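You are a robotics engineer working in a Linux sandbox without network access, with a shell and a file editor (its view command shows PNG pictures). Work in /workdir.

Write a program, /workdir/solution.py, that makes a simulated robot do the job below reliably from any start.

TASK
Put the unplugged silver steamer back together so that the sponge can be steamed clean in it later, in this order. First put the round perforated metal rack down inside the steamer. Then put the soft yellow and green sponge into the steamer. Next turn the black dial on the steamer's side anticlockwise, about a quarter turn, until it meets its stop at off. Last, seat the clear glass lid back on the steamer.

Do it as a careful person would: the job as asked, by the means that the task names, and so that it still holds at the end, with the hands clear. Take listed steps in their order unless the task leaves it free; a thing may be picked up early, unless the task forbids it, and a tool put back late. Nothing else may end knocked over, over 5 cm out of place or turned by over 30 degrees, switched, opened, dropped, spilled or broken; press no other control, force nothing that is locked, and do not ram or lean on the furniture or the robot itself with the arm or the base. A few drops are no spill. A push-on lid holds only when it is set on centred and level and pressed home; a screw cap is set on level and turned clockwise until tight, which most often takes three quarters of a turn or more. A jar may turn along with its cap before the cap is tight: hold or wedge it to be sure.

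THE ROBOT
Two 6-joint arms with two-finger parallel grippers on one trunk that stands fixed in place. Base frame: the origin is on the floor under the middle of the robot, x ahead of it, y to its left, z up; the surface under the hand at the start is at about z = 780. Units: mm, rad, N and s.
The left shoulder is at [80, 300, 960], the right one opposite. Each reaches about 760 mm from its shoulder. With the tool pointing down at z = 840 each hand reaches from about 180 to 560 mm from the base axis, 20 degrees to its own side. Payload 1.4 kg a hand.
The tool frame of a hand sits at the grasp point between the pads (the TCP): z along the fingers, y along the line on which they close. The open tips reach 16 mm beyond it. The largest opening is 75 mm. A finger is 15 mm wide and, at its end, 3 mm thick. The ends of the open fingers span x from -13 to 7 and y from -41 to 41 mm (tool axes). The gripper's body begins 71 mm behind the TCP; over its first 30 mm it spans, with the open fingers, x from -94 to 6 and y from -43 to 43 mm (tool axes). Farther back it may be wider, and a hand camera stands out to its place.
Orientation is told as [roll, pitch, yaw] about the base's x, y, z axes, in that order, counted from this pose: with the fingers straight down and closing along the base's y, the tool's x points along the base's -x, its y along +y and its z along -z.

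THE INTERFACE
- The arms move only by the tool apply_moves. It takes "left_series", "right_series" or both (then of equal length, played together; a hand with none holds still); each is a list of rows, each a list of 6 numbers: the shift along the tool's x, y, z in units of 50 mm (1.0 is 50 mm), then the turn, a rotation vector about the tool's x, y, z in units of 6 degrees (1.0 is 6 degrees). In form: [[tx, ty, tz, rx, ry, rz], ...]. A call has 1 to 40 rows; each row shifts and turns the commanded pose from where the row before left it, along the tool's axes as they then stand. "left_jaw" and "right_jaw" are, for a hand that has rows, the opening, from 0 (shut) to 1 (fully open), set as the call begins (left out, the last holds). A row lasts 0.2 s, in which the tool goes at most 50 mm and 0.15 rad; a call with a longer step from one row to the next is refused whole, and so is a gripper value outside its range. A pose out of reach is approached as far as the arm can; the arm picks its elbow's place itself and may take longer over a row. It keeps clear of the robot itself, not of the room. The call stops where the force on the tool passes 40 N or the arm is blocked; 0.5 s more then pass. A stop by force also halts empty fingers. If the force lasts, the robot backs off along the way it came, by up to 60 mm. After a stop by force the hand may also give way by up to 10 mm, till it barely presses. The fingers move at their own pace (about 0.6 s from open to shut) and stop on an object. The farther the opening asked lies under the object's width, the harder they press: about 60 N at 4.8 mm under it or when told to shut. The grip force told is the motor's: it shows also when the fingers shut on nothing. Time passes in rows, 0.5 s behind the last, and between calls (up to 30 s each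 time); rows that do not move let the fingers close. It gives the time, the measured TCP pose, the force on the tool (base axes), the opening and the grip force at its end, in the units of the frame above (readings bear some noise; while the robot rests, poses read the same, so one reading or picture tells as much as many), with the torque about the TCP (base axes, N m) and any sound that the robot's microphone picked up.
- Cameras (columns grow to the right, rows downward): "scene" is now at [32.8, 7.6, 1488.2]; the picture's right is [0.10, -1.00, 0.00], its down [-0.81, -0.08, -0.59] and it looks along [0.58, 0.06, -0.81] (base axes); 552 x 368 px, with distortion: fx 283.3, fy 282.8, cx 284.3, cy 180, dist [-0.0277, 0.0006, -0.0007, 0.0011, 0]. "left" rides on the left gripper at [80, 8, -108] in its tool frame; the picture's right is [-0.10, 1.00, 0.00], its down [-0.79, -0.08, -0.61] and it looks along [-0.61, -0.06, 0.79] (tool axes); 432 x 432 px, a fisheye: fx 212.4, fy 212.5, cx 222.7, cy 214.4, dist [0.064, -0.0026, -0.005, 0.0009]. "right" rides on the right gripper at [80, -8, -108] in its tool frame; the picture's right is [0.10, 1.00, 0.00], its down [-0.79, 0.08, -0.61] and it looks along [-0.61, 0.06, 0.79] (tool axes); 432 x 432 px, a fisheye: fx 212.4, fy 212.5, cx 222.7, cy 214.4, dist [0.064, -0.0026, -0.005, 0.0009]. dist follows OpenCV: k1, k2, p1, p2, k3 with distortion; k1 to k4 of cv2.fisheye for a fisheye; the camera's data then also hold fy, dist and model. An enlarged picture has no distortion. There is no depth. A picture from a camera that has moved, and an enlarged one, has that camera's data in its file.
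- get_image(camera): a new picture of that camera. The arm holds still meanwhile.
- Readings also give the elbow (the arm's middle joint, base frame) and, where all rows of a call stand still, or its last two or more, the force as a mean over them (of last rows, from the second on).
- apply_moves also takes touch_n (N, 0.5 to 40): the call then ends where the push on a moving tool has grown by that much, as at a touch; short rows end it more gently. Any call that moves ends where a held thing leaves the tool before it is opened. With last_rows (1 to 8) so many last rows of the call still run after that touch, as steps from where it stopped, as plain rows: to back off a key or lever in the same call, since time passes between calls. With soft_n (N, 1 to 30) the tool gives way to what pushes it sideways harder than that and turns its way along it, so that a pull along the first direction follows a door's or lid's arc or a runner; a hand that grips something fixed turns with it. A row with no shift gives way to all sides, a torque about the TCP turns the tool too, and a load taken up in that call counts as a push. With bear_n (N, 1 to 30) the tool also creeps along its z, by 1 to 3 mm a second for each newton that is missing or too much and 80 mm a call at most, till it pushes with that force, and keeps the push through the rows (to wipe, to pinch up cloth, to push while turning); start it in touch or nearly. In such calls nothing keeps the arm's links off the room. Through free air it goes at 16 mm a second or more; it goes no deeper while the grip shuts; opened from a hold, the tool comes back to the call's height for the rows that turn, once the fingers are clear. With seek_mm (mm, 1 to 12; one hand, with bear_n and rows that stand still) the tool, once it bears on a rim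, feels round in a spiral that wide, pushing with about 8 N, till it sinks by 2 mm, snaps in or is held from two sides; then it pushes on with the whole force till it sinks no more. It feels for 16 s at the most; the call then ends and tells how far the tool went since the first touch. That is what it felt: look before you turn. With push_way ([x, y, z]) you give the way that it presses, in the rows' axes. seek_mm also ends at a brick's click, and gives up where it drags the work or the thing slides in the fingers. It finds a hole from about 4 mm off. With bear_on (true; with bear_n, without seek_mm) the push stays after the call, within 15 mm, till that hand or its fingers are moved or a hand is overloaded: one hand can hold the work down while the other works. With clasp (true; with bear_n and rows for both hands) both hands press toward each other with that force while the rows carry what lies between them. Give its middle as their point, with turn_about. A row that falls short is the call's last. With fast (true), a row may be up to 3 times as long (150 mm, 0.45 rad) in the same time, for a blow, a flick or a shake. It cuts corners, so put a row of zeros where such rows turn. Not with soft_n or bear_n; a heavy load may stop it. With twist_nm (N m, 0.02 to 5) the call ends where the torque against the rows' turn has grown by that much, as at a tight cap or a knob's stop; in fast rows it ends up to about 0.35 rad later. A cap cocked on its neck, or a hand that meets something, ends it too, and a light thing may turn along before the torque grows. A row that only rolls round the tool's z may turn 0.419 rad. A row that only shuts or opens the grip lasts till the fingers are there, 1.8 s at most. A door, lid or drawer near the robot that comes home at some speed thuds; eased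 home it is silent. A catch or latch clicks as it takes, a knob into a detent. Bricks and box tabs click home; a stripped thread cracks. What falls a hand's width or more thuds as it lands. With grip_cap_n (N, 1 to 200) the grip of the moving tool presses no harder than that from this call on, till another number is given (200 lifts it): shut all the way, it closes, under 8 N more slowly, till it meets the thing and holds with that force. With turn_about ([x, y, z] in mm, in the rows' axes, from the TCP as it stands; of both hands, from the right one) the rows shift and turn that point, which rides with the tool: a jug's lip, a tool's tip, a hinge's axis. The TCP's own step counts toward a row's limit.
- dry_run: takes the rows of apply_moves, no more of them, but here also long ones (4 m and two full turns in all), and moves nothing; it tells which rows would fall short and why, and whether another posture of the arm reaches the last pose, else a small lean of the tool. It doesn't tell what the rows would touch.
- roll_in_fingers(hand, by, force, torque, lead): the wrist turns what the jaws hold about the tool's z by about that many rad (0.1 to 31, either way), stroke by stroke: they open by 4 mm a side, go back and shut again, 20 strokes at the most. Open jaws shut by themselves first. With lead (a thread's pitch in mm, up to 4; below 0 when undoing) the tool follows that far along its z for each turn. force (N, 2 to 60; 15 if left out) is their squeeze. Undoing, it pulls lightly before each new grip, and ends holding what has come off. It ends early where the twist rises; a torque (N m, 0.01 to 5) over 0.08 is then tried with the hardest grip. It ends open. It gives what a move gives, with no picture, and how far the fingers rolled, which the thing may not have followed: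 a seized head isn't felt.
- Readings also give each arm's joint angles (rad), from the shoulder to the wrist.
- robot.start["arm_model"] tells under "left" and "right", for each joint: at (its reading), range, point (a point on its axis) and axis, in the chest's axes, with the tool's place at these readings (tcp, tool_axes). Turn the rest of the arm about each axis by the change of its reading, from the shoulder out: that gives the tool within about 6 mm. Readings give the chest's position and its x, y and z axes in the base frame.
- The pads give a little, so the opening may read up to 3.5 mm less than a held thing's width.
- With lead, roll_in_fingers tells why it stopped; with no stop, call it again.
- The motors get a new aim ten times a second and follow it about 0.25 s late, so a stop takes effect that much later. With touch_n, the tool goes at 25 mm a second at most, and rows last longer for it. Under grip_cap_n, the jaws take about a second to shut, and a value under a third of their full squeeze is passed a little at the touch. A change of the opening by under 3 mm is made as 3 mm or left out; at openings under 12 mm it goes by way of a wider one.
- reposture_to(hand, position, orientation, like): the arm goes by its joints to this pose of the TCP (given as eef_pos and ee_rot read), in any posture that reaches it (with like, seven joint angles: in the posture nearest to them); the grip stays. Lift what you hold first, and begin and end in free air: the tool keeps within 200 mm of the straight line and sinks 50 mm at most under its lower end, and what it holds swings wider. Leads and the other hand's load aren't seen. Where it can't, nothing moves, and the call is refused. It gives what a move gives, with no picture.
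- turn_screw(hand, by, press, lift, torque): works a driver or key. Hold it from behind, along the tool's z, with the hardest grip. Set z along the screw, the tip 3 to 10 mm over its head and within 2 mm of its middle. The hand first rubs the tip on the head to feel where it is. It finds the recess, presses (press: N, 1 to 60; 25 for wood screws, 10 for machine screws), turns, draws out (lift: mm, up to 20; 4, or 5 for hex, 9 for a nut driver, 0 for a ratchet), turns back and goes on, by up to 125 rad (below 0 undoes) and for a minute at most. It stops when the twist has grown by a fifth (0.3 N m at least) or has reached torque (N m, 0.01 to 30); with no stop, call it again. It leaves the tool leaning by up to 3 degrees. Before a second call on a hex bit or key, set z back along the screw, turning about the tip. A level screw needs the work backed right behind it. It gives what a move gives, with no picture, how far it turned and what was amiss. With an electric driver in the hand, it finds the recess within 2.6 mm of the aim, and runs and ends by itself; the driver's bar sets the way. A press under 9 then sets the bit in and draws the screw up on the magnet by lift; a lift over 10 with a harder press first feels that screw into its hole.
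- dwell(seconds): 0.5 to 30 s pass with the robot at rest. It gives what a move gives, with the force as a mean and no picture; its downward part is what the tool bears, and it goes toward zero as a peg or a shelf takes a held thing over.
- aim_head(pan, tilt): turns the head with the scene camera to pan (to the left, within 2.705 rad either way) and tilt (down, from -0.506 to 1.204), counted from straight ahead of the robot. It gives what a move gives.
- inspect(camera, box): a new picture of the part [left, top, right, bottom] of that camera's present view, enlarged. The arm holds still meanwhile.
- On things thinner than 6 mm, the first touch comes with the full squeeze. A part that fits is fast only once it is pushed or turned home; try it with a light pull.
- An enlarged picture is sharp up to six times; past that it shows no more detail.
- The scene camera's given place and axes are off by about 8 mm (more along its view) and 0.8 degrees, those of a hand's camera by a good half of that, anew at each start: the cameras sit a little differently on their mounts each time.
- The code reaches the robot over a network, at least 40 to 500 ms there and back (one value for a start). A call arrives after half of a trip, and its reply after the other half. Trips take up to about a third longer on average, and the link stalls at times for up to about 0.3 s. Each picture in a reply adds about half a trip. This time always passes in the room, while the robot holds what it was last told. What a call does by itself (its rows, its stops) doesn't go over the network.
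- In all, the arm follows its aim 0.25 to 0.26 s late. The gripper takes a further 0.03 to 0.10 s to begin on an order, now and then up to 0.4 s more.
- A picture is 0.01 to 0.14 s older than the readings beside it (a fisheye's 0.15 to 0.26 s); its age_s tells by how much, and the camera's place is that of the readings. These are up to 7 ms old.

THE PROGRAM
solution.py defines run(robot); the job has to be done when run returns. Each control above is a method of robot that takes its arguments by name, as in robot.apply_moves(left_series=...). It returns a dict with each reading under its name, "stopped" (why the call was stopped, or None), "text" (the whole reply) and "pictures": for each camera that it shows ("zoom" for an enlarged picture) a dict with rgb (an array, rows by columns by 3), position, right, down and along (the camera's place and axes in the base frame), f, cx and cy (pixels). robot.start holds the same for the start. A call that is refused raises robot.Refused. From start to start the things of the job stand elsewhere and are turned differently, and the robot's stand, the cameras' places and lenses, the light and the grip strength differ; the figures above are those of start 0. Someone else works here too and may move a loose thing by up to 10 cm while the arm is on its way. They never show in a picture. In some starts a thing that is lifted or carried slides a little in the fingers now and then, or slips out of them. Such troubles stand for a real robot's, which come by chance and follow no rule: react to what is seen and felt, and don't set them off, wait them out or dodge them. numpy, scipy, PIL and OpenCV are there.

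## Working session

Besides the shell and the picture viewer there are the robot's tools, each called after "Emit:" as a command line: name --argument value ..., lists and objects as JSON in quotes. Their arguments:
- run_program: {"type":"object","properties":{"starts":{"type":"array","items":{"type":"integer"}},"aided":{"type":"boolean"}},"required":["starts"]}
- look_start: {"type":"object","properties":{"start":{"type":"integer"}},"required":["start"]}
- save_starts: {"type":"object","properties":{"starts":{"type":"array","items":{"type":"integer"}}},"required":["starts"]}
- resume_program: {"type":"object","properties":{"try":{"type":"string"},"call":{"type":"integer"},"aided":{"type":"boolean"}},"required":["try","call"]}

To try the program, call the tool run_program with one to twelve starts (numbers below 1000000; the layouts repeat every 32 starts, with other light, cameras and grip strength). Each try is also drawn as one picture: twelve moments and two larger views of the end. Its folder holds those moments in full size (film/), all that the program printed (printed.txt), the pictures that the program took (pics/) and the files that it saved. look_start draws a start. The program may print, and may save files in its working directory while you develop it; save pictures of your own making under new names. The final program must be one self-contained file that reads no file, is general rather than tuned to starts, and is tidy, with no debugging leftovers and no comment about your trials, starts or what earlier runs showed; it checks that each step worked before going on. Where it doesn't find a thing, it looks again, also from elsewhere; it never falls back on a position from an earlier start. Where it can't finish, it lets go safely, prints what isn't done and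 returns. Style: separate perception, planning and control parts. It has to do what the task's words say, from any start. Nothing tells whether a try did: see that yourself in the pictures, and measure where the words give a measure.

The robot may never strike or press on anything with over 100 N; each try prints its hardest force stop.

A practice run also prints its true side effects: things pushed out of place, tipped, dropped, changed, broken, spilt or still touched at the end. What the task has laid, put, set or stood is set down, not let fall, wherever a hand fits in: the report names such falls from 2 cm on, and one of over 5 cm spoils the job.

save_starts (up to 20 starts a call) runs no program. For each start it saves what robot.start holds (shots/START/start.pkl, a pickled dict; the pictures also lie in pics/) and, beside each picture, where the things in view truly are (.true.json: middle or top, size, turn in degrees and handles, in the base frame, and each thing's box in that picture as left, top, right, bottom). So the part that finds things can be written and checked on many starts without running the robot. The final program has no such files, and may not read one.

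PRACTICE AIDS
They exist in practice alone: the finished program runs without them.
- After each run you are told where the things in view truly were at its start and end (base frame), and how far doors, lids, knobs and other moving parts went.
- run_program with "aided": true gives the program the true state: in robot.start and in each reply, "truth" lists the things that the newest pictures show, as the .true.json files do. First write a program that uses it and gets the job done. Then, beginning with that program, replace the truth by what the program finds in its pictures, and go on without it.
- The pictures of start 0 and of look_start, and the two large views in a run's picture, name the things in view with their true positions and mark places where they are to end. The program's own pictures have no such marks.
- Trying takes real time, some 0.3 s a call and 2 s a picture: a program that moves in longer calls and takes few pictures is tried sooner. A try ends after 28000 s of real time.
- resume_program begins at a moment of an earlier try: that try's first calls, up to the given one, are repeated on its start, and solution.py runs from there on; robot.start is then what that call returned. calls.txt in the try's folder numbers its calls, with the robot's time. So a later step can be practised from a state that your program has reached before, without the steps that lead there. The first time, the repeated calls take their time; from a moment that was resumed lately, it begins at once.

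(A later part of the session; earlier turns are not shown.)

```bash
cd /workdir; cat src/e_job.py
```

```text
# ---------------------------------------------------------------- the job

class Job:
    """The steps of the job. Each looks how things stand and does what is missing, so it can be taken up again."""

    def __init__(self, robot):
        self.link = Link(robot)
        self.hands = Hand(self.link, 'left'), Hand(self.link, 'right')
        self.eyes, self.things, self.steamer_home = Eyes(self.link), {}, None

    # ------------------------------------------------------------ shared moves

    def planner(self, hand, opening=None, without=None, margin=0.0):
        opening = hand.read('opening') if opening is None else opening
        return Planner(hand.arm, self.things, opening, hand.load, without, margin)

    def go(self, hand, q, jaw=None):
        """Moves through free air to a posture."""
        if hand.load is None:
            hand.sag = np.zeros(6)
        route = self.planner(hand, max(jaw or 0, hand.read('opening'))).route(hand.goal, q)
        hand.follow(route, 40.0 if hand.load is None else 25.0, jaw)

    def rest(self, hand):
        hand.leave()
        hand.arm.forget_bias()
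        home = plan_rest(hand.arm)
        if norm(hand.goal - home) > 0.01:
            self.go(hand, home)
        hand.synchronise()

    def note(self, name, T):
        before = axis(self.things[name], 0) if name in self.things else [-1, -0.4, 0]
        self.things[name] = upright(T, RESTING_Z[name])
        if name == 'steamer':
            self.things[name] = self.things[name] @ spin(math.pi * (axis(T, 0) @ before < 0))
            self.things['dial'] = self.things[name] @ DIAL

    def find(self, name):
        """Looks for a thing on the table; returns its frame, or None."""
        T = self.eyes.find(name)
        if T is not None:
            self.note(name, T)
            return self.things[name]
        if name == 'steamer':
            raise Trouble('the steamer is not to be seen')
        self.things.pop(name, None)
        return None

    def recheck(self, name):
        """Makes sure that nobody has moved a thing while the arm came near."""
        T = self.eyes.shifted(name, self.things[name])
        if T is not None:
            self.note(name, T)
            raise Trouble(f'the {name} has been moved')

    def check_steamer(self, hand):
        """Sets the arm's bias by the steamer's rim."""
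        self.eyes.sight(hand, 'steamer', self.things['steamer'])

    def take(self, hand, name, hold):
        """Notes a thing as the hand's load, if the fingers have closed on it."""
        if not hand.holds(name):
            raise Trouble(f'the fingers missed the {name}')
        hand.load, hand.source, hand.way_back = (name, hold), origin(self.things.pop(name)), []

    def lift(self, hand):
        """Raises the load straight up; the command learns its weight on the way."""
        for part in (45, 35):
            hand.follow(hand.line(Z * part), 15.0)
            hand.trim()
        if not hand.holds(hand.load[0]):
            raise Trouble(f'the {hand.load[0]} has slipped out of the fingers')

    def weigh(self, hand, shape, reach, lean, depth, turned=False):
        """Measures the load with the scene camera and returns its frame. What the arm's bias can't explain has slid."""
        name, hold = hand.load
        T = self.eyes.measure(shape, hand.tool() @ hold, reach, lean, depth, turned)
        if T is None:
            raise Trouble(f'the {name} is not to be seen in the fingers')
        shift = hand.arm.bias_shift + origin(T - hand.tool() @ hold)
        hand.arm.bias_shift = unit(shift) * min(norm(shift), 20)
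        hand.load = name, np.linalg.inv(hand.tool()) @ T
        return T

    def carrier(self):
        return next((hand for hand in self.hands if hand.load is not None), None)

    def nearest_hand(self, name):
        return min(self.hands, key=lambda hand: hand.arm.reach(self.things[name]))

    def put_back(self):
        """Stands what a hand holds where it was taken from, and draws the hand clear of it."""
        hand = self.carrier()
        if hand is None:
            return
        name, hold = hand.load
        planner = Planner(hand.arm, self.things, Hand.OPENINGS[name])
        path = plan_set_down(planner, hold, hand.source, hand.goal)
        self.go(hand, path[0])
        hand.settle(4.0)
        hand.lower(path[1:], 10.0)
        hand.sag, hand.way_back = np.zeros(6), []
        hand.let_go(Hand.OPENINGS[name])
        self.note(name, hand.tool() @ hold)
        hand.follow(planner.line(hand.goal, -75 * axis(hand.tool(), 2))[0], 15.0)
        self.rest(hand)

    def plan_way_in(self, plan, hand, opening, before=None):
        path, misfit = plan(self.planner(hand, opening), None if before is None else before[-1])
        if misfit > OUT_OF_REACH:
            raise Trouble(f'the {hand.name} hand does not reach into the steamer')
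        return path

    def prepare(self):
        """Swings the arms out of the view, calibrates the cameras and finds the things."""
        for hand in self.hands:
            self.eyes.calibrate(hand, self.link.robot.start['pictures'][hand.name])
        for hand in self.hands:
            hand.follow(self.planner(hand).line(hand.goal, Z * 90)[0])
            self.rest(hand)
        rack = self.eyes.find('rack')
        if rack is not None:
            self.eyes.level_by(rack)
        for name in ('sponge', 'lid'):
            self.find(name)

    def recover(self):
        """Brings both hands clear of the work; they keep what they still hold."""
        for hand in self.hands:
            if hand.load is not None and not hand.holds(hand.load[0]):
                hand.load, hand.sag = None, np.zeros(6)
            if hand.load is None and hand.unclasp is not None:
                hand.let_go(hand.unclasp)
            self.rest(hand)

    def clear_away(self):
        self.recover()
        self.put_back()
        self.return_steamer()

    # ------------------------------------------------------------ the steamer

    def draw_steamer_near(self):
        """Carries the steamer nearer if it stands too far off for the hands to reach down into it."""
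        arms = [hand.arm for hand in self.hands]
        steamer = self.find('steamer')
        if max(arm.reach(steamer) for arm in arms) > DEEP_REACH:
            self.put_back()
            target = plan_steamer_place(arms, self.things)
            if apart(target, steamer) > 15:
                self.carry_steamer(target)

    def return_steamer(self):
        """Carries the steamer back to where it stood."""
        def is_home(steamer):
            return apart(steamer, self.steamer_home) < 30 and norm(turn_between(steamer, self.steamer_home)) < rad(15)

        if self.steamer_home is not None and not is_home(self.find('steamer')):
            self.carry_steamer(self.steamer_home)
            if not is_home(self.things['steamer']):
                raise Trouble('the steamer is not back in its place')

    def between_hands(self):
        return np.mean([origin(hand.tool()) for hand in self.hands], 0)

    def shift_both(self, shift, turn=0.0, pace=8.0):
        """Moves both hands as one, turning them about the point between them."""
        middle = self.between_hands()
        paths = {hand: hand.line(shift + np.cross(Z * turn, origin(hand.tool()) - middle), turn) for hand in self.hands}
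        self.link.play({hand: hand.rows_along(path, pace) for hand, path in paths.items()})

    def grasp_rim(self, target):
        """Takes the steamer by both sides of its rim, so that the hands can bring it to a frame."""
        steamer = self.things['steamer']
        far = max(steamer, target, key=lambda T: origin(T)[0])
        bearing = np.mean([hand.arm.bearing(origin(far)) for hand in self.hands])

        def approach(hand, seeds):
            way = heading(bearing + hand.arm.side * math.pi / 2)
            return plan_rim_approach(self.planner(hand, 52, 'steamer'), steamer, far, way, seeds)

        for hand in self.hands:
            self.go(hand, approach(hand, hand.arm.seeds(origin(steamer), 6, 0.0, 0.4))[0], jaw=52)
            self.check_steamer(hand)
        self.recheck('steamer')
        for hand in self.hands:
            path = approach(hand, hand.goal)
            hand.enter(path[:-2], 20.0)
            hand.settle(4.0, 2)
            hand.unclasp = 52
            hand.enter(path[-2:], 10.0)
            hand.settle(4.0, 2)
        for hand in self.hands:
            hand.grip(200)
            if not hand.holds('steamer'):
                raise Trouble("the fingers missed the steamer's rim")

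    def carry_steamer(self, target):
        """Carries the steamer to a frame with both hands, just clear of the table."""
        self.grasp_rim(target)
        start, grasp = self.things['steamer'], self.between_hands()
        if self.steamer_home is None:
            self.steamer_home = start
        shift, turn = origin(target - start), wrap(turn_between(start, target)[2], math.pi)
        stages = math.ceil(max(norm(shift), 200 * abs(turn), 1) / 30)
        for hand in self.hands:
            hand.goal = hand.posture()
            hand.bear(4.0)
        try:
            for stage in [(Z * 16, 0.0)] + [(shift / stages, turn / stages)] * stages:
                self.shift_both(*stage)
                self.bear_steamer()
        finally:
            self.note('steamer', moved(start, self.between_hands() - grasp))
            self.release_rim()
        self.find('steamer')

    def bear_steamer(self):
        """Shares the steamer's weight out so that both hands are at their height."""
        for _ in range(4):
            if not all(hand.holds('steamer') for hand in self.hands):
                raise Trouble("the steamer's rim has slipped out of the fingers")
            before = np.array([hand.burden for hand in self.hands])
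            for hand in self.hands:
                hand.bear(hand.burden, hand.lag()[0][2])
            if np.abs(before - [hand.burden for hand in self.hands]).max() < 0.5:
                return
            self.shift_both(0 * Z)

    def release_rim(self):
        """Sets the steamer down and draws both hands clear of it."""
        for hand in self.hands:
            hand.sag = np.zeros(6)
        self.shift_both(-16 * Z, pace=5.0)
        for hand in self.hands:
            hand.goal = hand.posture()
            hand.way_back = hand.line(Z * 35 - 70 * axis(hand.tool(), 2))
        self.shift_both(0 * Z, pace=5.0)
        for hand in self.hands:
            hand.let_go(52)
            hand.leave()
        for hand in self.hands:
            self.rest(hand)

    # ------------------------------------------------------------ the rack

    def put_rack(self):
        self.draw_steamer_near()
        if self.carrier() is None and self.find('rack') is not None:
            self.pick_rack(self.nearest_hand('rack'))
        if self.carrier() is not None:
            self.lower_rack(self.carrier())
        self.level_rack()

    def stand_off_rack(self, hand, rack):
        """Brings the open fingers before the plate's edge; returns the rack's frame by the nearest leg, and the hold."""
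        planner = self.planner(hand, 40, 'rack')
        rack, hold, grasp = plan_rack_grasp(planner, rack)
        ready = plan_rack_approach(planner, rack, hold, grasp)[0]
        self.go(hand, self.planner(hand, 40).line(ready, Z * 70)[0][-1], jaw=40)
        self.recheck('rack')
        self.eyes.sight(hand, 'rack', rack)
        hand.enter(plan_rack_approach(planner, rack, hold, hand.goal)[:1], 20.0)
        hand.settle()
        return rack, hold

    def pick_rack(self, hand):
        rack = self.things['rack']
        for _ in range(2):
            rack, hold = self.stand_off_rack(hand, rack)
            view, other = self.eyes.hand_view(hand, origin(rack) - Z * 25, 75), rack @ spin(math.pi / 3)
            if legs_shown(view, rack) >= legs_shown(view, other):
                break
            rack = other
            hand.leave()
        else:
            raise Trouble("the rack's legs are not to be made out")
        self.recheck('rack')
        planner = self.planner(hand, 40, 'rack')
        hand.unclasp = 40
        hand.enter(plan_rack_approach(planner, rack, hold, hand.goal)[1:])
        hand.settle()
        dip = -axis(hand.tool(), 2)[2]
        hand.follow(planner.line(hand.goal, Z * (2 + 70 * dip))[0], 3.0, jaw=0, grip_cap_n=200)
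        hand.grip(200)
        self.take(hand, 'rack', hold)
        self.lift(hand)

    def lower_rack(self, hand):
        hand.arm.forget_bias()
        path = self.plan_way_in(plan_rack_entry, hand, 3)
        self.go(hand, path[0])
        self.recheck('steamer')
        for reach in (30.0, 10.0):
            hand.settle(4.0)
            self.weigh(hand, 'rack', reach, 0.15, reach, turned=True)
            path = self.plan_way_in(plan_rack_entry, hand, 3, path)
            hand.follow(path[:1], 15.0)
        hand.lower(path[1:], 12.0)
        hand.trim()
        hand.follow(self.planner(hand, without='steamer').line(hand.goal, -Z * 8)[0], 6.0)
        hand.let_go(14)
        hand.set_jaw(28)
        hand.leave(12.0)
        self.rest(hand)

    def look_inside(self, hand):
        """Looks into the steamer from above; returns the view, placed by the rim."""
        rim = origin(self.things['steamer'])
        self.go(hand, plan_look(self.planner(hand, 0, margin=25.0), rim - Z * 70, rim + Z * 190)[0], jaw=0)
        self.check_steamer(hand)
        return self.eyes.hand_view(hand, rim - Z * 90, 125)

    def find_rack_inside(self, hand, before=None):
        """The rack's frame in the steamer, its x along the leg that stands highest."""
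        T, support = rack_inside(self.look_inside(hand), self.things['steamer'])
        if support < 0.3:
            raise Trouble('the rack is not to be seen in the steamer')
        frames = T @ turns_about_z(2 * math.pi, 6)
        if before is not None and tilt(T) < rad(35):
            frames = frames[np.argmax(axis(frames, 0) @ axis(before, 0))] @ turns_about_z(2 * math.pi, 3)
        return frames[np.argmax(axis(frames, 0)[:, 2])]

    def level_rack(self):
        """Presses the leaning rack down onto its feet with the shut fingers."""
        hand, other = self.hands
        rack = self.find_rack_inside(hand)
        for attempt in range(4):
            if tilt(rack) < rad(6):
                break
            path, short = plan_rack_press(self.planner(hand, 0), rack)
            if short > 3 and plan_rack_press(self.planner(other, 0), rack)[1] < short - 8:
                self.rest(hand)
                hand, other, rack = other, hand, self.find_rack_inside(other, rack)
                path = plan_rack_press(self.planner(hand, 0), rack)[0]
            self.go(hand, path[0], jaw=0)
            with contextlib.suppress(Trouble):
                self.check_steamer(hand)
                path = plan_rack_press(self.planner(hand, 0), rack)[0]
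            hand.enter(path[:5], 20.0)
            hand.trim()
            hand.enter(path[5:], 8.0)
            for _ in range(1 + attempt):
                hand.trim()
                hand.follow(hand.line(-Z * 3, stiffness=10.0), 6.0)
            hand.sag = np.zeros(6)
            hand.leave()
            rack = self.find_rack_inside(hand, rack)
        self.rest(hand)
        if tilt(rack) >= rad(6):
            print(f'Not done: the rack still leans by {math.degrees(tilt(rack)):.0f} degrees in the steamer.')

    # ------------------------------------------------------------ the sponge

    def put_sponge(self):
        self.draw_steamer_near()
        steamer = self.things['steamer']
        if self.carrier() is None and self.find('sponge') is not None:
            self.pick_sponge(self.nearest_hand('sponge'))
        hand = self.carrier() or min(self.hands, key=lambda hand: hand.arm.reach(steamer))
        if hand.load is not None:
            self.lower_sponge(hand)
        inside = sponge_inside(self.look_inside(hand), steamer)
        self.rest(hand)
        if inside < 0.3:
            raise Trouble('the sponge is not to be seen in the steamer')

    def pick_sponge(self, hand):
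        sponge, choices = self.things['sponge'], []
        for hold in (sponge_hold(rad(dip)) for dip in (70, 82, 94)):
            cost = 2 * plan_sponge_entry(Planner(hand.arm, {'steamer': self.things['steamer']}, 68, ('sponge', hold)))[1]
            choices += [(end, hold, cost) for end in sponge @ turns_about_z(2 * math.pi, 2)]
        choices.sort(key=lambda choice: choice[2])
        goals = [(pose_goal(end @ np.linalg.inv(hold)), cost) for end, hold, cost in choices]
        planner = self.planner(hand, 75, 'sponge')
        index, _, ready = plan_grasp(planner, goals, hand.arm.seeds(origin(sponge), 8), 0, 80)
        sponge, hold, _ = choices[index]

        def above(*lifts):
            return planner.track([pose_goal(moved(sponge @ np.linalg.inv(hold), Z * lift)) for lift in lifts], hand.goal)[0]

        self.go(hand, ready, jaw=75)
        self.recheck('sponge')
        self.eyes.sight(hand, 'sponge', sponge)
        hand.enter(above(60, 38), 20.0)
        hand.settle()
        self.eyes.sight(hand, 'sponge', sponge, 15.0)
        hand.follow(above(33), 10.0)
        hand.settle()
        hand.unclasp = 75
        hand.enter(above(15, 0), 10.0)
        hand.settle(3.0, 1)
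        hand.grip(15)
        self.take(hand, 'sponge', hold)
        self.lift(hand)

    def lower_sponge(self, hand):
        hand.arm.forget_bias()
        path = self.plan_way_in(plan_sponge_entry, hand, 68)
        self.go(hand, path[0])
        self.recheck('steamer')
        hand.settle(4.0)
        self.check_steamer(hand)
        T, support = SHAPES['sponge'].measure(self.eyes.hand_view(hand), hand.tool() @ hand.load[1], 15.0, 0.25, 8.0)
        if support > 0.35:
            hand.load = 'sponge', np.linalg.inv(hand.tool()) @ T
        path = self.plan_way_in(plan_sponge_entry, hand, 68, path)
        hand.follow(path[:1], 15.0)
        hand.lower(path[1:], 15.0)
        hand.trim()
        hand.follow(hand.line(-Z * 9, stiffness=20.0), 6.0)
        hand.let_go(68)
        hand.leave(15.0)

    # ------------------------------------------------------------ the dial

    def read_dial(self, hand):
        """Looks at the dial from the front; returns the turn of its pointer."""
        dial = self.things['dial']
        eye = origin(dial) + axis(dial, 2) * 190 + Z * 70
        self.go(hand, plan_look(self.planner(hand, 27, margin=20.0), origin(dial), eye)[0], jaw=27)
        turn, support = dial_turn(self.eyes.hand_view(hand, origin(dial), 75), dial)
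        if support < 0.4:
            if axis(dial, 2)[0] > -0.5:
                self.things['steamer'] = self.things['steamer'] @ spin(math.pi)
            raise Trouble(f'the {hand.name} hand does not see the dial on this side')
        return max(turn, 0.0)

    def turn_dial(self):
        self.find('steamer')
        hand = min(self.hands, key=lambda hand: plan_dial(self.planner(hand, 27, 'dial'), self.things['dial'], 0.0)[2])
        for slack in (4, 4, 12, 12):
            turn = self.read_dial(hand)
            if turn > DIAL_OFF - rad(slack):
                return self.rest(hand)
            self.twist(hand, turn)
        raise Trouble('the dial does not go to its stop')

    def twist(self, hand, turn):
        """Takes the dial by its bar, which stands at a turn, and turns it against the stop."""
        dial, planner = self.things['dial'], self.planner(hand, 27, 'dial')
        away = axis(dial, 2) * 15 + Z * 35
        self.go(hand, planner.line(plan_dial(planner, dial, turn)[0][0], away)[0][-1])
        self.recheck('steamer')
        for stage, reach in enumerate((35.0, 10.0)):
            self.eyes.sight(hand, 'dial', dial @ spin(turn), reach)
            entry, turning, _ = plan_dial(planner, dial, turn)
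            hand.enter(entry[stage:stage + 1])
            hand.settle()
        hand.unclasp = 27
        hand.enter(entry[2:], 8.0)
        hand.settle(2.5, 1)
        hand.grip(30)
        if not hand.holds('dial'):
            raise Trouble("the fingers missed the dial's bar")
        with contextlib.suppress(Trouble):
            hand.follow(turning[1:], 15.0)
            hand.follow(turning[-2:-1], 15.0)
        hand.way_back = planner.line(hand.goal, axis(dial, 2) * 30 + Z * 8)[0]
        hand.way_back += planner.line(hand.way_back[-1], away)[0]
        hand.let_go(27)
        hand.leave(15.0)

    # ------------------------------------------------------------ the lid

    def seat(self):
        return moved(self.things['steamer'], -Z * LID_SKIRT)

    def is_seated(self, lid):
        return tilt(lid) < rad(1.1) and origin(lid - self.seat())[2] < 5

    def find_lid_on_steamer(self):
        self.eyes.survey(self.eyes.GAZES[0])
        lid = self.eyes.measure('lid', self.seat(), lean=0.08, turned=True)
        if lid is None:
            raise Trouble('the lid is not to be seen')
        self.things['lid'] = lid
        return lid

    def put_lid(self):
        if self.carrier() is not None:
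            self.find('steamer')
        elif self.find('lid') is not None:
            self.find('steamer')
            self.pick_lid(self.nearest_hand('lid'))
        elif self.is_seated(self.find_lid_on_steamer()):
            return
        else:
            self.pick_lid(min(self.hands, key=lambda hand: hand.arm.reach(self.things['lid'])))
        self.seat_lid(self.carrier())
        if not self.is_seated(self.find_lid_on_steamer()):
            raise Trouble('the lid is not down on its seat')

    def pick_lid(self, hand):
        lid, goals = self.things['lid'], []
        for dip in np.radians([25, 32, 39, 46, 53]):
            hold = np.linalg.inv(frame(Z * KNOB_HEIGHT, tool_axes(0.0, dip)))
            misfit = plan_lid_hover(Planner(hand.arm, {'steamer': self.things['steamer']}, 45), hold)[1]
            goals.append((knob_goal(lid, dip), 2 * misfit + 10 * abs(dip - rad(36))))
        planner = self.planner(hand, 70, 'lid')
        index, _, ready = plan_grasp(planner, goals, hand.arm.seeds(origin(lid), 8, 0.0, 0.5), 55, 20)

        def approach():
            grasp = planner.posture(goals[index][0], hand.goal, near=hand.goal)[0]
            return planner.line(grasp, Z * 10 - 45 * axis(hand.arm.tool(grasp), 2))[0][::-1] + [grasp]

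        self.go(hand, ready, jaw=70)
        self.recheck('lid')
        self.eyes.sight(hand, 'lid', lid)
        hand.enter(approach()[:1])
        hand.settle()
        self.eyes.sight(hand, 'lid', lid, 12.0)
        hand.unclasp = 70
        hand.enter(approach())
        hand.settle()
        hand.grip(200)
        self.take(hand, 'lid', np.linalg.inv(hand.tool()) @ lid)
        self.lift(hand)

    def seat_lid(self, hand):
        hand.arm.forget_bias()
        hover = plan_lid_hover(self.planner(hand), hand.load[1])[0]
        hand.follow(hand.line(Z * origin(hand.arm.tool(hover) - hand.tool())[2]), 25.0)
        hand.settle(6.0, 1)
        self.go(hand, hover)
        self.recheck('steamer')
        free, home = Planner(hand.arm, {}, 45), origin(self.seat())

        def bring_to(point, pace=6.0):
            hand.enter(free.track([held(hand.load[1], level_goal(point))], hand.goal)[0], pace)

        for lift, reach, lean, depth in ((45, 35.0, 0.17, 30.0), (18, 15.0, 0.1, 10.0), (12, 8.0, 0.06, 4.0)):
            hand.settle(5.0, 2)
            self.weigh(hand, 'held lid', reach, lean, depth, turned=reach > 20)
            bring_to(home + Z * lift, max(6.0, lift / 4))
        hand.settle(1.5)
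        aim = home - Z * 2
        for _ in range(5):
            bring_to(aim)
            lid = self.weigh(hand, 'held lid', 8.0, 0.06, 4.0)
            if self.is_seated(lid) and origin(lid)[2] < home[2] + 2.5:
                break
            aim = aim + (home - origin(lid) + 1.5 * unit(axis(lid, 2) * [1, 1, 0])) * [1, 1, 0.5]
        hand.sag, hand.way_back = np.zeros(6), []
        hand.follow([hand.goal], 6.0)
        hand.let_go(70)
        self.things['lid'] = self.seat()
        hand.follow(hand.line(Z * 25 - 60 * axis(hand.tool(), 2)), 15.0)
        self.rest(hand)


def attempt(step, recover=None, tries=6):
    """Runs a step; after a trouble it recovers and takes the step up again. Returns whether it got done."""
    for number in range(tries):
        try:
            if number and recover:
                recover()
            step()
            return True
        except Trouble as trouble:
            print(f'{step.__name__}: {trouble}')
    return False


def run(robot):
    job = Job(robot)
    steps = {'find the things': job.prepare, 'put the rack in': job.put_rack, 'put the sponge in': job.put_sponge,
             'put the steamer back': job.return_steamer, 'turn the dial off': job.turn_dial, 'seat the lid': job.put_lid}
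    for index, step in enumerate(steps.values()):
        if not attempt(step, job.recover):
            attempt(job.clear_away, tries=3)
            print('Not done:', ', '.join(list(steps)[index:]) + '.')
            return
```

```bash
cd /workdir; cat src/d_hand.py
```

```text
# ---------------------------------------------------------------- control

class Link:
    """The robot together with its newest readings."""

    def __init__(self, robot):
        self.robot, self.readings = robot, dict(robot.start)

    def call(self, control, **arguments):
        try:
            reply = getattr(self.robot, control)(**arguments)
        except self.robot.Refused as refusal:
            raise Trouble(f'the robot refused {control}: {refusal}') from None
        self.readings.update(reply)
        return reply

    def play(self, series, jaw=None, **options):
        """Plays the rows of one hand, or of both at once."""
        count = max(map(len, series.values()))
        try:
            for i in range(0, count, 40):
                for hand, rows in series.items():
                    options[f'{hand.name}_series'] = np.pad(rows, [(0, count - len(rows)), (0, 0)])[i:i + 40].tolist()
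                    if jaw is not None:
                        options[f'{hand.name}_jaw'] = jaw / 75
                reply = self.call('apply_moves', **options)
                if reply['stopped'] or any('out of reach' in key for key in reply):
                    raise Trouble(f"a move fell short: {reply['stopped'] or 'out of reach'}")
        except Trouble:
            for hand in series:
                hand.restart()
            raise


class Hand:
    """Moves one arm through postures. The soft joints trail their command, so the command leads by sag and drag."""

    FRICTION = np.radians([0.2, 0.5, 0.4, 0.3, 0.3, 0.3])
    MOST_LEAD = 74.0
    OPENINGS = {'steamer': 52, 'rack': 40, 'sponge': 75, 'dial': 27, 'lid': 70}
    GRIPS = {'steamer': (8, 28), 'rack': (0.8, 6), 'sponge': (12, 67), 'dial': (5, 14), 'lid': (34, 50)}

    def __init__(self, link, name):
        self.link, self.name = link, name
        self.arm = Arm(link.robot.start, name)
        self.load, self.source, self.unclasp = None, None, None
        self.way_back, self.burden = [], 0.0
        self.restart()

    def read(self, key):
        return self.link.readings[f'{self.name}_{key}']

    def reading(self):
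        return frame(self.read('eef_pos'), Rotation.from_euler('xyz', self.read('ee_rot')).as_matrix() * [-1, 1, -1])

    def tool(self):
        return self.arm.biased(self.reading())

    def posture(self):
        return np.array(self.read('joint angles'))[Arm.JOINTS]

    def restart(self):
        """Takes up the command from where the arm is, as the robot roughly does after a stop."""
        self.in_step = False
        self.aim, self.sag, self.drag = self.reading(), np.zeros(6), np.zeros(6)
        self.goal = self.command = self.posture()

    def rows_through(self, commands, pace):
        """The rows that take the commanded pose through postures, at up to pace mm a row and easing to a halt."""
        way = np.vstack([self.command, *np.linspace([self.command, *commands[:-1]], commands, 9, axis=1)[:, 1:]])
        tools = self.arm.chain(way)[0]
        turns = np.maximum(norm(turn_between(tools[:-1], tools[1:])), 0.7 * norm(np.diff(way, axis=0)))
        marks = np.cumsum(np.r_[0, np.maximum(norm(np.diff(origin(tools), axis=0)), max(200, pace / 0.12) * turns)])
        left = [0.0]
        while left[-1] <= marks[-1]:
            left.append(left[-1] + min(pace, 1.5 + 0.35 * left[-1]))
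        aims = self.arm.chain(columns(*(np.interp(marks[-1] - left[-2::-1], marks, joint) for joint in way.T)))[0]
        steps = np.linalg.inv([self.aim, *aims[:-1]]) @ aims
        self.aim, self.command = aims[-1], way[-1]
        return columns(origin(steps) / 50, turn_between(np.eye(4), steps) / rad(6))

    def rows_along(self, path, pace):
        """The rows that bring the arm itself through postures."""
        commands = []
        for q in path:
            self.drag, self.goal = np.clip(self.drag + 2 * (q - self.goal), -self.FRICTION, self.FRICTION), q
            commands.append(np.clip(q + self.sag + self.drag, *self.arm.hard_limits))
        return self.rows_through(commands, pace)

    def follow(self, path, pace=40.0, jaw=None, **options):
        self.link.play({self: self.rows_along(path, pace)}, jaw, **options)

    def line(self, shift, turn=0.0, stiffness=60.0):
        """Postures that shift the tool straight on from its goal, whatever it may touch."""
        return Planner(self.arm, {}, 15).line(self.goal, shift, turn, stiffness)[0]

    def enter(self, path, pace=15.0, **options):
        """Follows a path into a tight place and notes the way back out."""
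        self.way_back = [self.goal, *path[:-1]][::-1] + self.way_back
        self.follow(path, pace, **options)

    def lower(self, path, pace):
        """Enters in stages, trimming the lead between them; gives up where the hand is held back."""
        for stage in (path[:2], *np.array_split(path[2:], math.ceil(len(path[2:]) / 3))):
            self.trim()
            self.enter(list(stage), pace)
            if self.lag()[0][2] < -25:
                raise Trouble(f'something is in the way of the {self.name} hand')

    def leave(self, pace=20.0):
        """Goes back out the way it came; where that falls short, it skips ahead on the way."""
        while self.way_back:
            try:
                self.follow(self.way_back, pace)
                self.way_back = []
            except Trouble:
                gaps = norm(origin(self.arm.chain(np.array(self.way_back))[0] - self.reading()))
                if len(gaps) == 1 and gaps[0] > 25:
                    raise
                self.way_back = self.way_back[min(np.argmin(gaps) + 1, max(len(gaps) - 1, 1)):]

    def synchronise(self):
        """Sets the robot's commanded pose outright, so that it is known exactly again. Needs free air."""
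        if not self.in_step:
            goal, aim = self.goal, self.arm.chain(self.goal[None])[0][0]
            angles = Rotation.from_matrix(aim[:3, :3] * [-1, 1, -1]).as_euler('xyz')
            with contextlib.suppress(Trouble):
                reply = self.link.call('reposture_to', hand=self.name, position=origin(aim).tolist(),
                                       orientation=angles.tolist(), like=np.insert(goal, 2, 0).tolist())
                self.restart()
                if not reply['stopped']:
                    self.aim, self.goal, self.command, self.in_step = aim, goal, goal, True

    def lag(self):
        """The shift and the turn from where the tool is to where it should be."""
        tool, wanted = self.tool(), self.arm.tool(self.goal)
        return origin(wanted) - origin(tool), turn_between(tool, wanted)

    def spare_lead(self):
        """How much farther the command may lie from the tool before the robot takes the arm for blocked."""
        return self.MOST_LEAD - norm(origin(self.aim - self.tool()))

    def trim(self):
        """Adds to the lead the least change of the joints that makes up for the lag."""
        goal, now = pose_goal(self.arm.chain(self.goal[None])[0][0]), self.posture()
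        residuals = goal(self.arm.chain(now + 1e-4 * np.eye(7, 6, -1))[0])
        J = (residuals[1:] - residuals[0]) / 1e-4
        change = -np.linalg.solve(J @ J.T + 60 ** 2 * np.eye(6), J @ goal(self.reading()[None])[0])
        rise = self.lag()[0][2]
        if rise > 0:
            change *= np.clip(self.spare_lead() / rise, 0, 1)
        self.sag = np.clip(self.sag + change, -0.3, 0.3)
        self.drag = np.clip(self.drag + change, -self.FRICTION, self.FRICTION)

    def bear(self, force, rise=0.0):
        """Leads the command so that the tool bears a weight and rises by so much, as far as the arm allows that lead."""
        self.burden = force + min(rise, self.spare_lead()) / 10
        self.sag = self.arm.give(self.goal, Z * self.burden)

    def settle(self, within=2.5, tries=3):
        for _ in range(tries):
            shift, turn = self.lag()
            if norm(shift) < within and norm(turn) < within / 100:
                break
            self.trim()
            self.follow([self.goal], pace=15.0)

    def set_jaw(self, opening, **options):
        self.link.play({self: np.zeros((3, 6))}, opening, **options)

    def grip(self, force):
        """Shuts the fingers. A first, passing touch of the pads can stop the call; then it is taken up again."""
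        goal, sag = self.goal, self.sag
        try:
            self.set_jaw(0, grip_cap_n=force)
        except Trouble:
            self.sag = sag
            self.follow([goal], 8.0)
            self.set_jaw(0, grip_cap_n=force)

    def let_go(self, opening):
        self.load = self.unclasp = None
        self.set_jaw(opening)

    def holds(self, name):
        return self.GRIPS[name][0] < self.read('opening') < self.GRIPS[name][1]


class Eyes:
    """Takes pictures and finds things in them. The world is the base frame as the levelled scene camera sees it."""

    GAZES = ((0.0, 0.98), (-0.35, 0.9), (0.35, 0.9))
    HALF_SIZE = {'steamer': 150, 'rack': 100, 'sponge': 80, 'lid': 125, 'held lid': 125}
    SCENE_SUPPORT = {'steamer': 0.35, 'rack': 0.5, 'sponge': 0.45, 'lid': 0.42, 'held lid': 0.3}
    HAND_SUPPORT = {'steamer': 0.27, 'rack': 0.25, 'sponge': 0.35, 'lid': 0.2, 'dial': 0.3}
    TURN_TRUST = {'steamer': (1, 1, 0.5), 'rack': 1, 'sponge': (0.4, 0.4, 1), 'lid': (1, 1, 0), 'dial': 0.7}

    def __init__(self, link):
        self.link, self.gaze, self.overview = link, None, None
        self.scene_mount, self.correction = np.eye(4), np.eye(4)
        self.hand_mounts = {'left': np.zeros(3), 'right': np.zeros(3)}

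    def picture(self, camera, correction, around=None, point=None, half=None):
        """A whole picture; or, given one, its enlarged part that spans half so many mm around a point."""
        if around is None:
            return View(self.link.call('get_image', camera=camera)['pictures'][camera], correction)
        size = np.array(around.brightness.shape[::-1])
        reach = np.minimum(half * around.pixels_per_mm(point) * size / size[1], size / 2)
        middle = np.clip(around.project(point), reach, size - reach)
        box = [int(value) for value in np.r_[middle - reach, middle + reach]]
        return View(self.link.call('inspect', camera=camera, box=box)['pictures']['zoom'], correction)

    def survey(self, gaze):
        if gaze != self.gaze:
            self.link.call('aim_head', pan=gaze[0], tilt=gaze[1])
        self.gaze, self.overview = gaze, self.picture('scene', np.eye(4))
        camera = self.overview.camera
        self.overview.camera = camera @ self.scene_mount
        self.correction = self.overview.camera @ np.linalg.inv(camera)

    def close_up(self, point, half):
        """An enlarged scene picture; the head is raised for what is high above the table."""
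        gaze = (0.0, 0.72) if point[2] > TABLE_Z + RIM_HEIGHT + 15 else self.GAZES[0]
        size = np.array([1.0, 1.0]) if self.overview is None else np.array(self.overview.brightness.shape[::-1])
        margin = half * self.overview.pixels_per_mm(point)
        if gaze != self.gaze and norm(outside(self.overview.project(point), margin, size - margin)) > 0:
            self.survey(gaze)
        return self.picture('scene', self.correction, self.overview, point, half)

    def measure(self, name, guess, reach=25.0, lean=0.04, depth=14.0, turned=False):
        """A thing's frame near a guess, by the scene camera; None if it does not show there."""
        view = self.close_up(origin(guess), self.HALF_SIZE[name] + reach / 2)
        T, support = SHAPES[name].measure(view, guess, reach, lean, depth, turned)
        return T if support > self.SCENE_SUPPORT[name] else None

    def find(self, name):
        """A thing's frame anywhere on the table, with other gazes if need be; None if it is not there."""
        for gaze in self.GAZES:
            self.survey(gaze)
            for guess in SHAPES[name].candidates(self.overview, RESTING_Z[name]):
                T = self.measure(name, guess, turned=True)
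                if T is not None:
                    return T
        return None

    def shifted(self, name, thing):
        """A thing's new frame, if it shows, even partly hidden, a little way off its known place; else None."""
        self.survey(self.GAZES[0])
        span = np.arange(-112, 113, 4.0)
        frames = moved(thing, np.array([[x, y, 0] for x in span for y in span]))
        best = frames[np.argmax(self.overview.support(frames, SHAPES[name].coarse, 1.3))]
        T = self.measure(name, best, turned=True) if apart(best, thing) > 9 else None
        return T if T is not None and apart(T, thing) > 8 else None

    def level_by(self, rack):
        if tilt(rack) < rad(4):
            camera = self.overview.camera
            self.scene_mount = self.scene_mount @ np.linalg.inv(camera) @ levelling(camera, rack) @ camera
            self.survey(self.gaze)

    def calibrate(self, hand, picture):
        error, support = mount_error(View(picture), hand.reading(), hand.read('opening'))
        if support > 0.3:
            self.hand_mounts[hand.name] = error

    def hand_view(self, hand, point=None, half=None):
        """The hand camera's picture, placed in the world; enlarged around a point if one is given."""
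        correction = hand.tool() @ frame(self.hand_mounts[hand.name]) @ np.linalg.inv(hand.reading())
        view = self.picture(hand.name, correction)
        return view if point is None else self.picture(hand.name, correction, view, point, half)

    def sight(self, hand, name, thing, reach=40.0):
        """Sets the arm's bias so that its camera sees a thing where it is known to be."""
        view = self.hand_view(hand, origin(thing), 40 + reach) if name == 'dial' else self.hand_view(hand)
        seen, support = SHAPES[name].measure(view, thing, reach, 0.08, reach / 2)
        if support < self.HAND_SUPPORT[name]:
            raise Trouble(f'the {hand.name} hand does not see the {name} where it was')
        turn = rotation(turn_between(seen, thing) * self.TURN_TRUST[name])
        hand.arm.set_bias(hand.reading(), frame(origin(thing), turn) @ frame(-origin(seen)) @ hand.tool())
```

```bash
cd /workdir; cat src/a_base.py src/c_plan.py
```

```text
"""Puts the steamer together: rack in, sponge in, dial to off, lid on.

Lengths are in mm, angles in rad. A frame is a 4 x 4 pose; most functions also take stacks of them.
The frames of the things:
  steamer  middle of the rim, x out through the dial, z up
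  dial     middle of the face that bears the bar, z outward, x to the right and y up as one faces it
  rack     middle of the plate's top, x toward a leg, z up
  sponge   middle, x along its length, z through the green face
  lid      middle of the rim's underside, z through the knob
"""
import contextlib
import math

import cv2
import numpy as np
from scipy.spatial.transform import Rotation

rad = math.radians
X, Y, Z = np.eye(3)

TABLE_Z = 780.0
TRUNK_FRONT, TRUNK_TOP = 150.0, 900.0
RIM_HEIGHT, RIM_INNER, RIM_OUTER = 240.0, 90.0, 107.0
POT_DEPTH = 185.0
DIAL = np.array([[0, 0, 1, 115.0], [1, 0, 0, 0], [0, 1, 0, -188.0], [0, 0, 0, 1]])
DIAL_OFF = math.pi / 2
RACK_RADIUS, RACK_HEIGHT = 80.0, 60.0
SPONGE_HALF = np.array([45.0, 30.0, 16.0])
LID_RADIUS, LID_SKIRT, KNOB_HEIGHT = 107.0, 6.5, 55.0
RESTING_Z = {'steamer': TABLE_Z + RIM_HEIGHT, 'rack': TABLE_Z + RACK_HEIGHT,
             'sponge': TABLE_Z + SPONGE_HALF[2], 'lid': TABLE_Z}
RADIUS = {'steamer': 135.0, 'rack': RACK_RADIUS, 'sponge': 55.0, 'lid': LID_RADIUS, 'dial': 20.0}
DEEP_REACH = 555.0


class Trouble(Exception):
    """A step could not be done."""


# ---------------------------------------------------------------- geometry

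def norm(v):
    return np.linalg.norm(v, axis=-1)


def unit(v):
    return np.asarray(v, float) / (norm(v)[..., None] + 1e-12)


def heading(angle):
    return np.stack([np.cos(angle), np.sin(angle), np.zeros_like(angle, float)], -1)


def azimuth(v):
    return np.arctan2(v[..., 1], v[..., 0])


def wrap(angle, period=2 * math.pi):
    return (angle + period / 2) % period - period / 2


def rotation(vector):
    return Rotation.from_rotvec(np.array(vector, float)).as_matrix()


def frame(position=(0, 0, 0), axes=np.eye(3)):
    T = np.zeros(np.broadcast_shapes(np.shape(position)[:-1], np.shape(axes)[:-2]) + (4, 4))
    T[..., :3, :3], T[..., :3, 3], T[..., 3, 3] = axes, position, 1
    return T


def origin(T):
    return T[..., :3, 3]


def axis(T, index):
    return T[..., :3, index]


def tilt(T):
    return np.arccos(np.clip(T[..., 2, 2], -1, 1))


def place(T, points):
    return points @ np.swapaxes(T[..., :3, :3], -1, -2) + T[..., None, :3, 3]


def apart(A, B):
    """The level distance between two frames."""
    return norm(origin(A - B)[..., :2])


def moved(T, shift=(0, 0, 0), turn=(0, 0, 0)):
    """The frame shifted, and turned about its own origin, both in base axes."""
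    return frame(origin(T) + shift, rotation(turn) @ T[..., :3, :3])


def turn_between(A, B):
    return Rotation.from_matrix(B[..., :3, :3] @ np.swapaxes(A[..., :3, :3], -1, -2)).as_rotvec()


def spin(angle):
    return frame(axes=rotation(np.multiply.outer(angle, Z)))


def turns_about_z(period, count):
    return spin(period * (np.arange(count) - count // 2) / count)


def tool_axes(bearing, dip, roll=0.0):
    """Fingers along a bearing, dipping below level; at roll 0 the hand camera hangs underneath."""
    z = heading(bearing) * math.cos(dip) - Z * math.sin(dip)
    y = heading(bearing + math.pi / 2)
    return np.c_[np.cross(y, z), y, z] @ rotation(Z * roll)


def columns(*parts):
    return np.column_stack(parts)


def outside(value, low, high):
    return value - np.clip(value, low, high)


def search(score, start, spread, rounds=12, count=200):
    """Climbs a batched score by the cross-entropy method; returns the best parameters and their score."""
    random = np.random.default_rng(0)
    mean, scale = np.array(start, float), np.array(spread, float)
    best, shape = mean, np.eye(len(mean))
    for _ in range(rounds):
        steps = random.standard_normal((count, len(mean))) @ np.linalg.cholesky(shape).T
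        trials = np.vstack([best, mean, mean + steps * scale])
        values = score(trials)
        order = np.argsort(-values)
        best, value = trials[order[0]], values[order[0]]
        elite = trials[order[:count // 8]]
        offsets = (elite - mean) / np.maximum(scale, 1e-9)
        shape = 0.3 * shape + 0.7 * offsets.T @ offsets / len(elite) + 1e-9 * np.eye(len(mean))
        mean = elite.mean(0)
    return best, float(value)


# ---------------------------------------------------------------- planning

def corner(a, b):
    """Signed distance to the region where both signed distances are negative."""
    return np.hypot(np.maximum(a, 0), np.maximum(b, 0)) + np.minimum(np.maximum(a, b), 0)


def distance_to(name, thing, points):
    x, y, z = np.moveaxis((points - origin(thing)) @ thing[:3, :3], -1, 0)
    r = np.hypot(x, y)
    if name == 'steamer':
        wall = corner(np.maximum(r - RIM_OUTER + np.minimum(-0.03 * z, 4), RIM_INNER + 0.04 * z - r), z)
        return np.minimum(wall, corner(corner(np.abs(np.abs(y) - 118) - 17, np.abs(x) - 38), np.abs(z + 38) - 10))
    if name == 'dial':
        return corner(r - 17, np.abs(z + 3) - 13)
    if name == 'sponge':
        return corner(corner(np.abs(x) - SPONGE_HALF[0], np.abs(y) - SPONGE_HALF[1]), np.abs(z) - SPONGE_HALF[2])
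    if name == 'rack':
        return corner(r - RACK_RADIUS, z)
    return np.minimum(corner(r - LID_RADIUS, z - 38 + 24 * (r / LID_RADIUS) ** 2), corner(r - 22, z - 63))


def limb_distance(points, start, end):
    limb, offset = (end - start)[:, None], points - start[:, None]
    share = np.clip((offset * limb).sum(-1) / (limb * limb).sum(-1), 0, 1)[..., None]
    return norm(offset - share * limb)


def hand_spheres(opening, side):
    """Spheres (x, y, z, radius) that cover the fingers, the gripper and its camera, in the tool frame."""
    spheres = [[-44, 0, z, 31] for z in (-110, -130, -150)] + [[-82, 0, -104, 14], [-44, 0, -170, 38]]
    spheres += [[x, side * 6, -128, 8] for x in range(-5, 75, 12)] + [[88, side * 8, -128, 21]]
    finger_edges = (((6, 1.5, 13), (6, 5, -15)), ((6, 9, -26), (6, 25, -58)), ((-6, 1.5, 13), (-30, 5, -12)),
                    ((-45, 9, -24), (-90, 25, -59)), ((6, 25, -66), (-90, 25, -66)))
    for sign in (-1, 1):
        for a, b in finger_edges:
            spheres += [[x, sign * (y + opening / 2), z, 2] for x, y, z in np.linspace(a, b, 4)]
        spheres += [[x, sign * 39, z, 4] for x in (2, -21, -44, -67, -90) for z in (-75, -92)]
        spheres += [[x, sign * 14, z, 4] for x in (2, -90) for z in (-75, -92)]
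    spheres = np.array(spheres, float)
    spheres[:, 3] += 4 + 0.04 * norm(spheres[:, :3])
    return spheres


def load_spheres(name, hold):
    """Spheres that cover a thing held at the given frame within the tool frame."""
    around = heading(np.arange(24) * math.pi / 12)
    if name == 'rack':
        legs = around[::8]
        points = np.vstack([around * RACK_RADIUS, legs * 52 - Z * 30, legs * 46 - Z * 57])
    elif name == 'lid':
        points = around * LID_RADIUS
    else:
        points = np.array([[x, y, z] for x in (-1, 0, 1) for y in (-1, 1) for z in (-1, 1)]) * SPONGE_HALF
    return np.c_[place(hold, points), np.full(len(points), 4.5)]


class Arm:
    """Kinematics of one arm. Its bias takes a pose as the motors read it to the pose that the cameras see."""

    JOINTS = [0, 1, 3, 4, 5, 6]
    STIFFNESS = 1000 * np.array([80, 80, 55, 17, 10, 10])

    def __init__(self, start, name):
        model, chest = start['arm_model'][name], np.array(start['chest position'])
        at, point, span, axes = (np.array(model[key], float)[self.JOINTS] for key in ('at', 'point', 'range', 'axis'))
        self.side = 1 if name == 'left' else -1
        self.at, self.points = at, point + chest
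        self.crosses = [np.cross(np.eye(3), unit(a)) for a in axes]
        self.end = frame(model['tcp'] + chest, Rotation.from_matrix(np.array(model['tool_axes']).T).as_matrix())
        self.hard_limits, self.limits = span.T + [[0.01], [-0.01]], span.T + [[0.08], [-0.08]]
        self.hard_limits[0, 2], self.limits[0, 2] = 0.4, 0.6
        self.forget_bias()

    def forget_bias(self):
        self.bias_shift, self.bias_turn = np.zeros(3), np.zeros(3)

    def biased(self, reading):
        return moved(reading, self.bias_shift, self.bias_turn)

    def set_bias(self, reading, seen):
        self.bias_shift, self.bias_turn = origin(seen) - origin(reading), turn_between(reading, seen)

    def chain(self, q):
        """Tool frames, as they would be read, and joint places for a stack of postures."""
        R, t, joints = np.tile(np.eye(3), (len(q), 1, 1)), np.zeros((len(q), 3)), []
        for i, K in enumerate(self.crosses):
            joints.append(R @ self.points[i] + t)
            angle = (q[:, i] - self.at[i])[:, None, None]
            R = R @ (np.eye(3) + np.sin(angle) * K + (1 - np.cos(angle)) * (K @ K))
            t = joints[-1] - R @ self.points[i]
        return frame(t, R) @ self.end, np.stack(joints, 1)

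    def tool(self, q):
        return self.biased(self.chain(q[None])[0][0])

    def body(self, q, spheres):
        """Tool frames; centres and radii of spheres that cover the hand and the arm; their distance to the robot."""
        reading, joints = self.chain(q)
        shoulder, elbow, wrist, knuckle = np.moveaxis(joints[:, 1:5], 1, 0)
        forearm = [wrist + (elbow - wrist) * share for share in np.linspace(0, 1, 6)]
        limbs = np.stack([knuckle, (knuckle + wrist) / 2, *forearm], 1)
        own = np.concatenate([place(reading, spheres[:, :3]), limbs], 1)
        distance = corner(own[..., 0] - TRUNK_FRONT, own[..., 2] - TRUNK_TOP)
        distance[:, :-6] = np.minimum(distance[:, :-6], limb_distance(own[:, :-6], shoulder, elbow) - 65)
        T = self.biased(reading)
        points = np.concatenate([place(T, spheres[:, :3]), limbs + self.bias_shift], 1)
        return T, points, np.r_[spheres[:, 3], 45, 45, [52] * 6], distance

    def give(self, q, force):
        """How far the soft joints must be led for the tool to exert a force."""
        places = origin(self.chain(q + 1e-4 * np.eye(7, 6, -1))[0])
        return (places[1:] - places[0]) / 1e-4 @ force / self.STIFFNESS

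    def bearing(self, point):
        return azimuth(point - self.points[0])

    def reach(self, thing):
        return norm((origin(thing) - self.points[1])[..., :2])

    def seeds(self, point, count=12, roll=0.0, spread=2.0):
        """Postures to start a search from: toward a point, with the tool rolled by about so much."""
        swing, last = -self.side * self.bearing(point), -self.side * roll
        return np.random.default_rng(0).uniform([swing - 0.3, 0.2, 0.5, 0.0, 0.9, last - spread],
                                                [swing + 0.3, 1.0, 1.6, 1.2, 2.2, last + spread], (count, 6))

    def solve(self, residual, seeds, rounds=40):
        """Least squares over the joints from several seeds at once; returns the postures and misfits, best first."""
        low, high = self.limits
        q = np.clip(np.atleast_2d(seeds), low, high)
        damping, r = np.full(len(q), 300.0), residual(q)
        for _ in range(rounds):
            nudged = residual((q[:, None] + 1e-4 * np.eye(6)).reshape(-1, 6)).reshape(len(q), 6, -1)
            J = (nudged - r[:, None]) / 1e-4
            slope = (J @ r[..., None])[..., 0]
            free = ~(((q <= low) & (slope > 0)) | ((q >= high) & (slope < 0)))
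            J = J * free[..., None]
            normal = J @ J.transpose(0, 2, 1) + damping[:, None, None] * np.eye(6)
            step = -np.linalg.solve(normal, (slope * free)[..., None])[..., 0]
            trial = np.clip(q + step * np.minimum(1, 0.4 / (np.abs(step).max(1, keepdims=True) + 1e-9)), low, high)
            trial_r = residual(trial)
            better = norm(trial_r) < norm(r)
            q[better], r[better] = trial[better], trial_r[better]
            damping = np.clip(np.where(better, damping / 3, damping * 5), 1e-2, 1e9)
            if np.abs(step).max() < 2e-4:
                break
        order = np.argsort(norm(r))
        return q[order], norm(r)[order]


def pose_goal(target, stiffness=100.0):
    """Residuals that draw the tool to a frame; the stiffness weighs turns against shifts."""
    return lambda T: columns(origin(T) - origin(target), stiffness * (T - target)[:, :3, :3].reshape(-1, 9))


class Planner:
    """Finds postures and paths for one arm, with a given opening and load, among given things."""

    def __init__(self, arm, things, opening, load=None, without=None, margin=0.0):
        self.arm, self.load, self.margin = arm, load, margin
        self.things = {name: thing for name, thing in things.items() if name != without}
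        self.spheres = hand_spheres(opening, arm.side)
        if load is not None:
            self.spheres = np.vstack([self.spheres, load_spheres(*load)])

    def gaps(self, q):
        """Tool frames, and how far each sphere of the arm is from the nearest thing."""
        T, points, radii, distance = self.arm.body(q, self.spheres)
        distance = np.minimum(distance, points[..., 2] - TABLE_Z - np.clip(0.1 * norm(points - origin(T)[:, None]) - 7, -5, 10))
        for name, thing in self.things.items():
            distance = np.minimum(distance, distance_to(name, thing, points))
        return T, distance - radii - self.margin

    def posture(self, goal, seeds, near=None):
        """The posture that best meets a goal and keeps clear; and its misfit."""
        def residual(q):
            T, gaps = self.gaps(q)
            return columns(goal(T), 2 * np.minimum(gaps, 0), 20 * (q - (q if near is None else near)))

        if np.ndim(seeds) == 2:
            seeds = np.vstack([seeds, self.arm.solve(lambda q: goal(self.arm.biased(self.arm.chain(q)[0])), seeds, 8)[0]])
        postures, misfits = self.arm.solve(residual, seeds)
        return postures[0], float(misfits[0])

    def track(self, goals, q):
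        """Postures that meet one goal after another, each near the one before; and the worst misfit."""
        path, worst = [], 0.0
        for goal in goals:
            q, misfit = self.posture(goal, q, near=q)
            path.append(q)
            worst = max(worst, misfit)
        return path, worst

    def line(self, q, shift, turn=0.0, stiffness=60.0):
        """Postures that shift the tool along a straight line and turn it about the vertical; and the worst misfit."""
        start, count = self.arm.tool(q), max(math.ceil(norm(shift) / 20), 1)
        shares = np.arange(1, count + 1) / count
        return self.track([pose_goal(moved(start, shift * share, Z * turn * share), stiffness) for share in shares], q)

    def route(self, start, end, berth=40.0):
        """A path through free air: the straight one in joint space, bent where it passes too near to something."""
        share = np.linspace(0, 1, 21)[1:, None]

        def paths(bends):
            bent = np.sin(math.pi * share) * bends[:, None, :6] + np.sin(2 * math.pi * share) * bends[:, None, 6:]
            return np.clip(start + share * (end - start) + bent, *self.arm.hard_limits)

        def score(bends):
            gaps = self.gaps(paths(bends).reshape(-1, 6))[1].min(1).reshape(len(bends), -1)
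            crowding = np.maximum(berth - gaps, 0) ** 2 + 20 * np.maximum(8 - gaps, 0) ** 2
            return -crowding.mean(1) - 400 * norm(bends) ** 2

        bends = np.zeros(12)
        if score(bends[None])[0] < -10:
            bends = search(score, bends, [0.25] * 6 + [0.12] * 6, rounds=12, count=64)[0]
        return list(paths(bends[None])[0])


def plan_rest(arm):
    """A posture swung out to the side, clear of the work and of the scene camera's view."""
    bearing = arm.side * rad(62)
    target = frame(arm.points[0] * [1, 1, 0] + heading(bearing) * 370 + Z * 1010, tool_axes(bearing, rad(60)))
    return Planner(arm, {}, 75).posture(pose_goal(target), arm.seeds(origin(target), 4))[0]


def plan_look(planner, point, eye):
    """A posture from which the hand camera, as near to the given eye as it gets, sees a point past the fingers."""
    side = planner.arm.side
    lens, gaze = np.array([[80.0, 8.0 * side, -108.0]]), unit([-0.35, -0.04 * side, 0.94])

    def goal(T):
        camera = place(T, lens)[:, 0]
        return columns(0.25 * (camera - eye), 70 * (T[:, :3, :3] @ gaze - unit(point - camera)))
    return planner.posture(goal, planner.arm.seeds(point))
```

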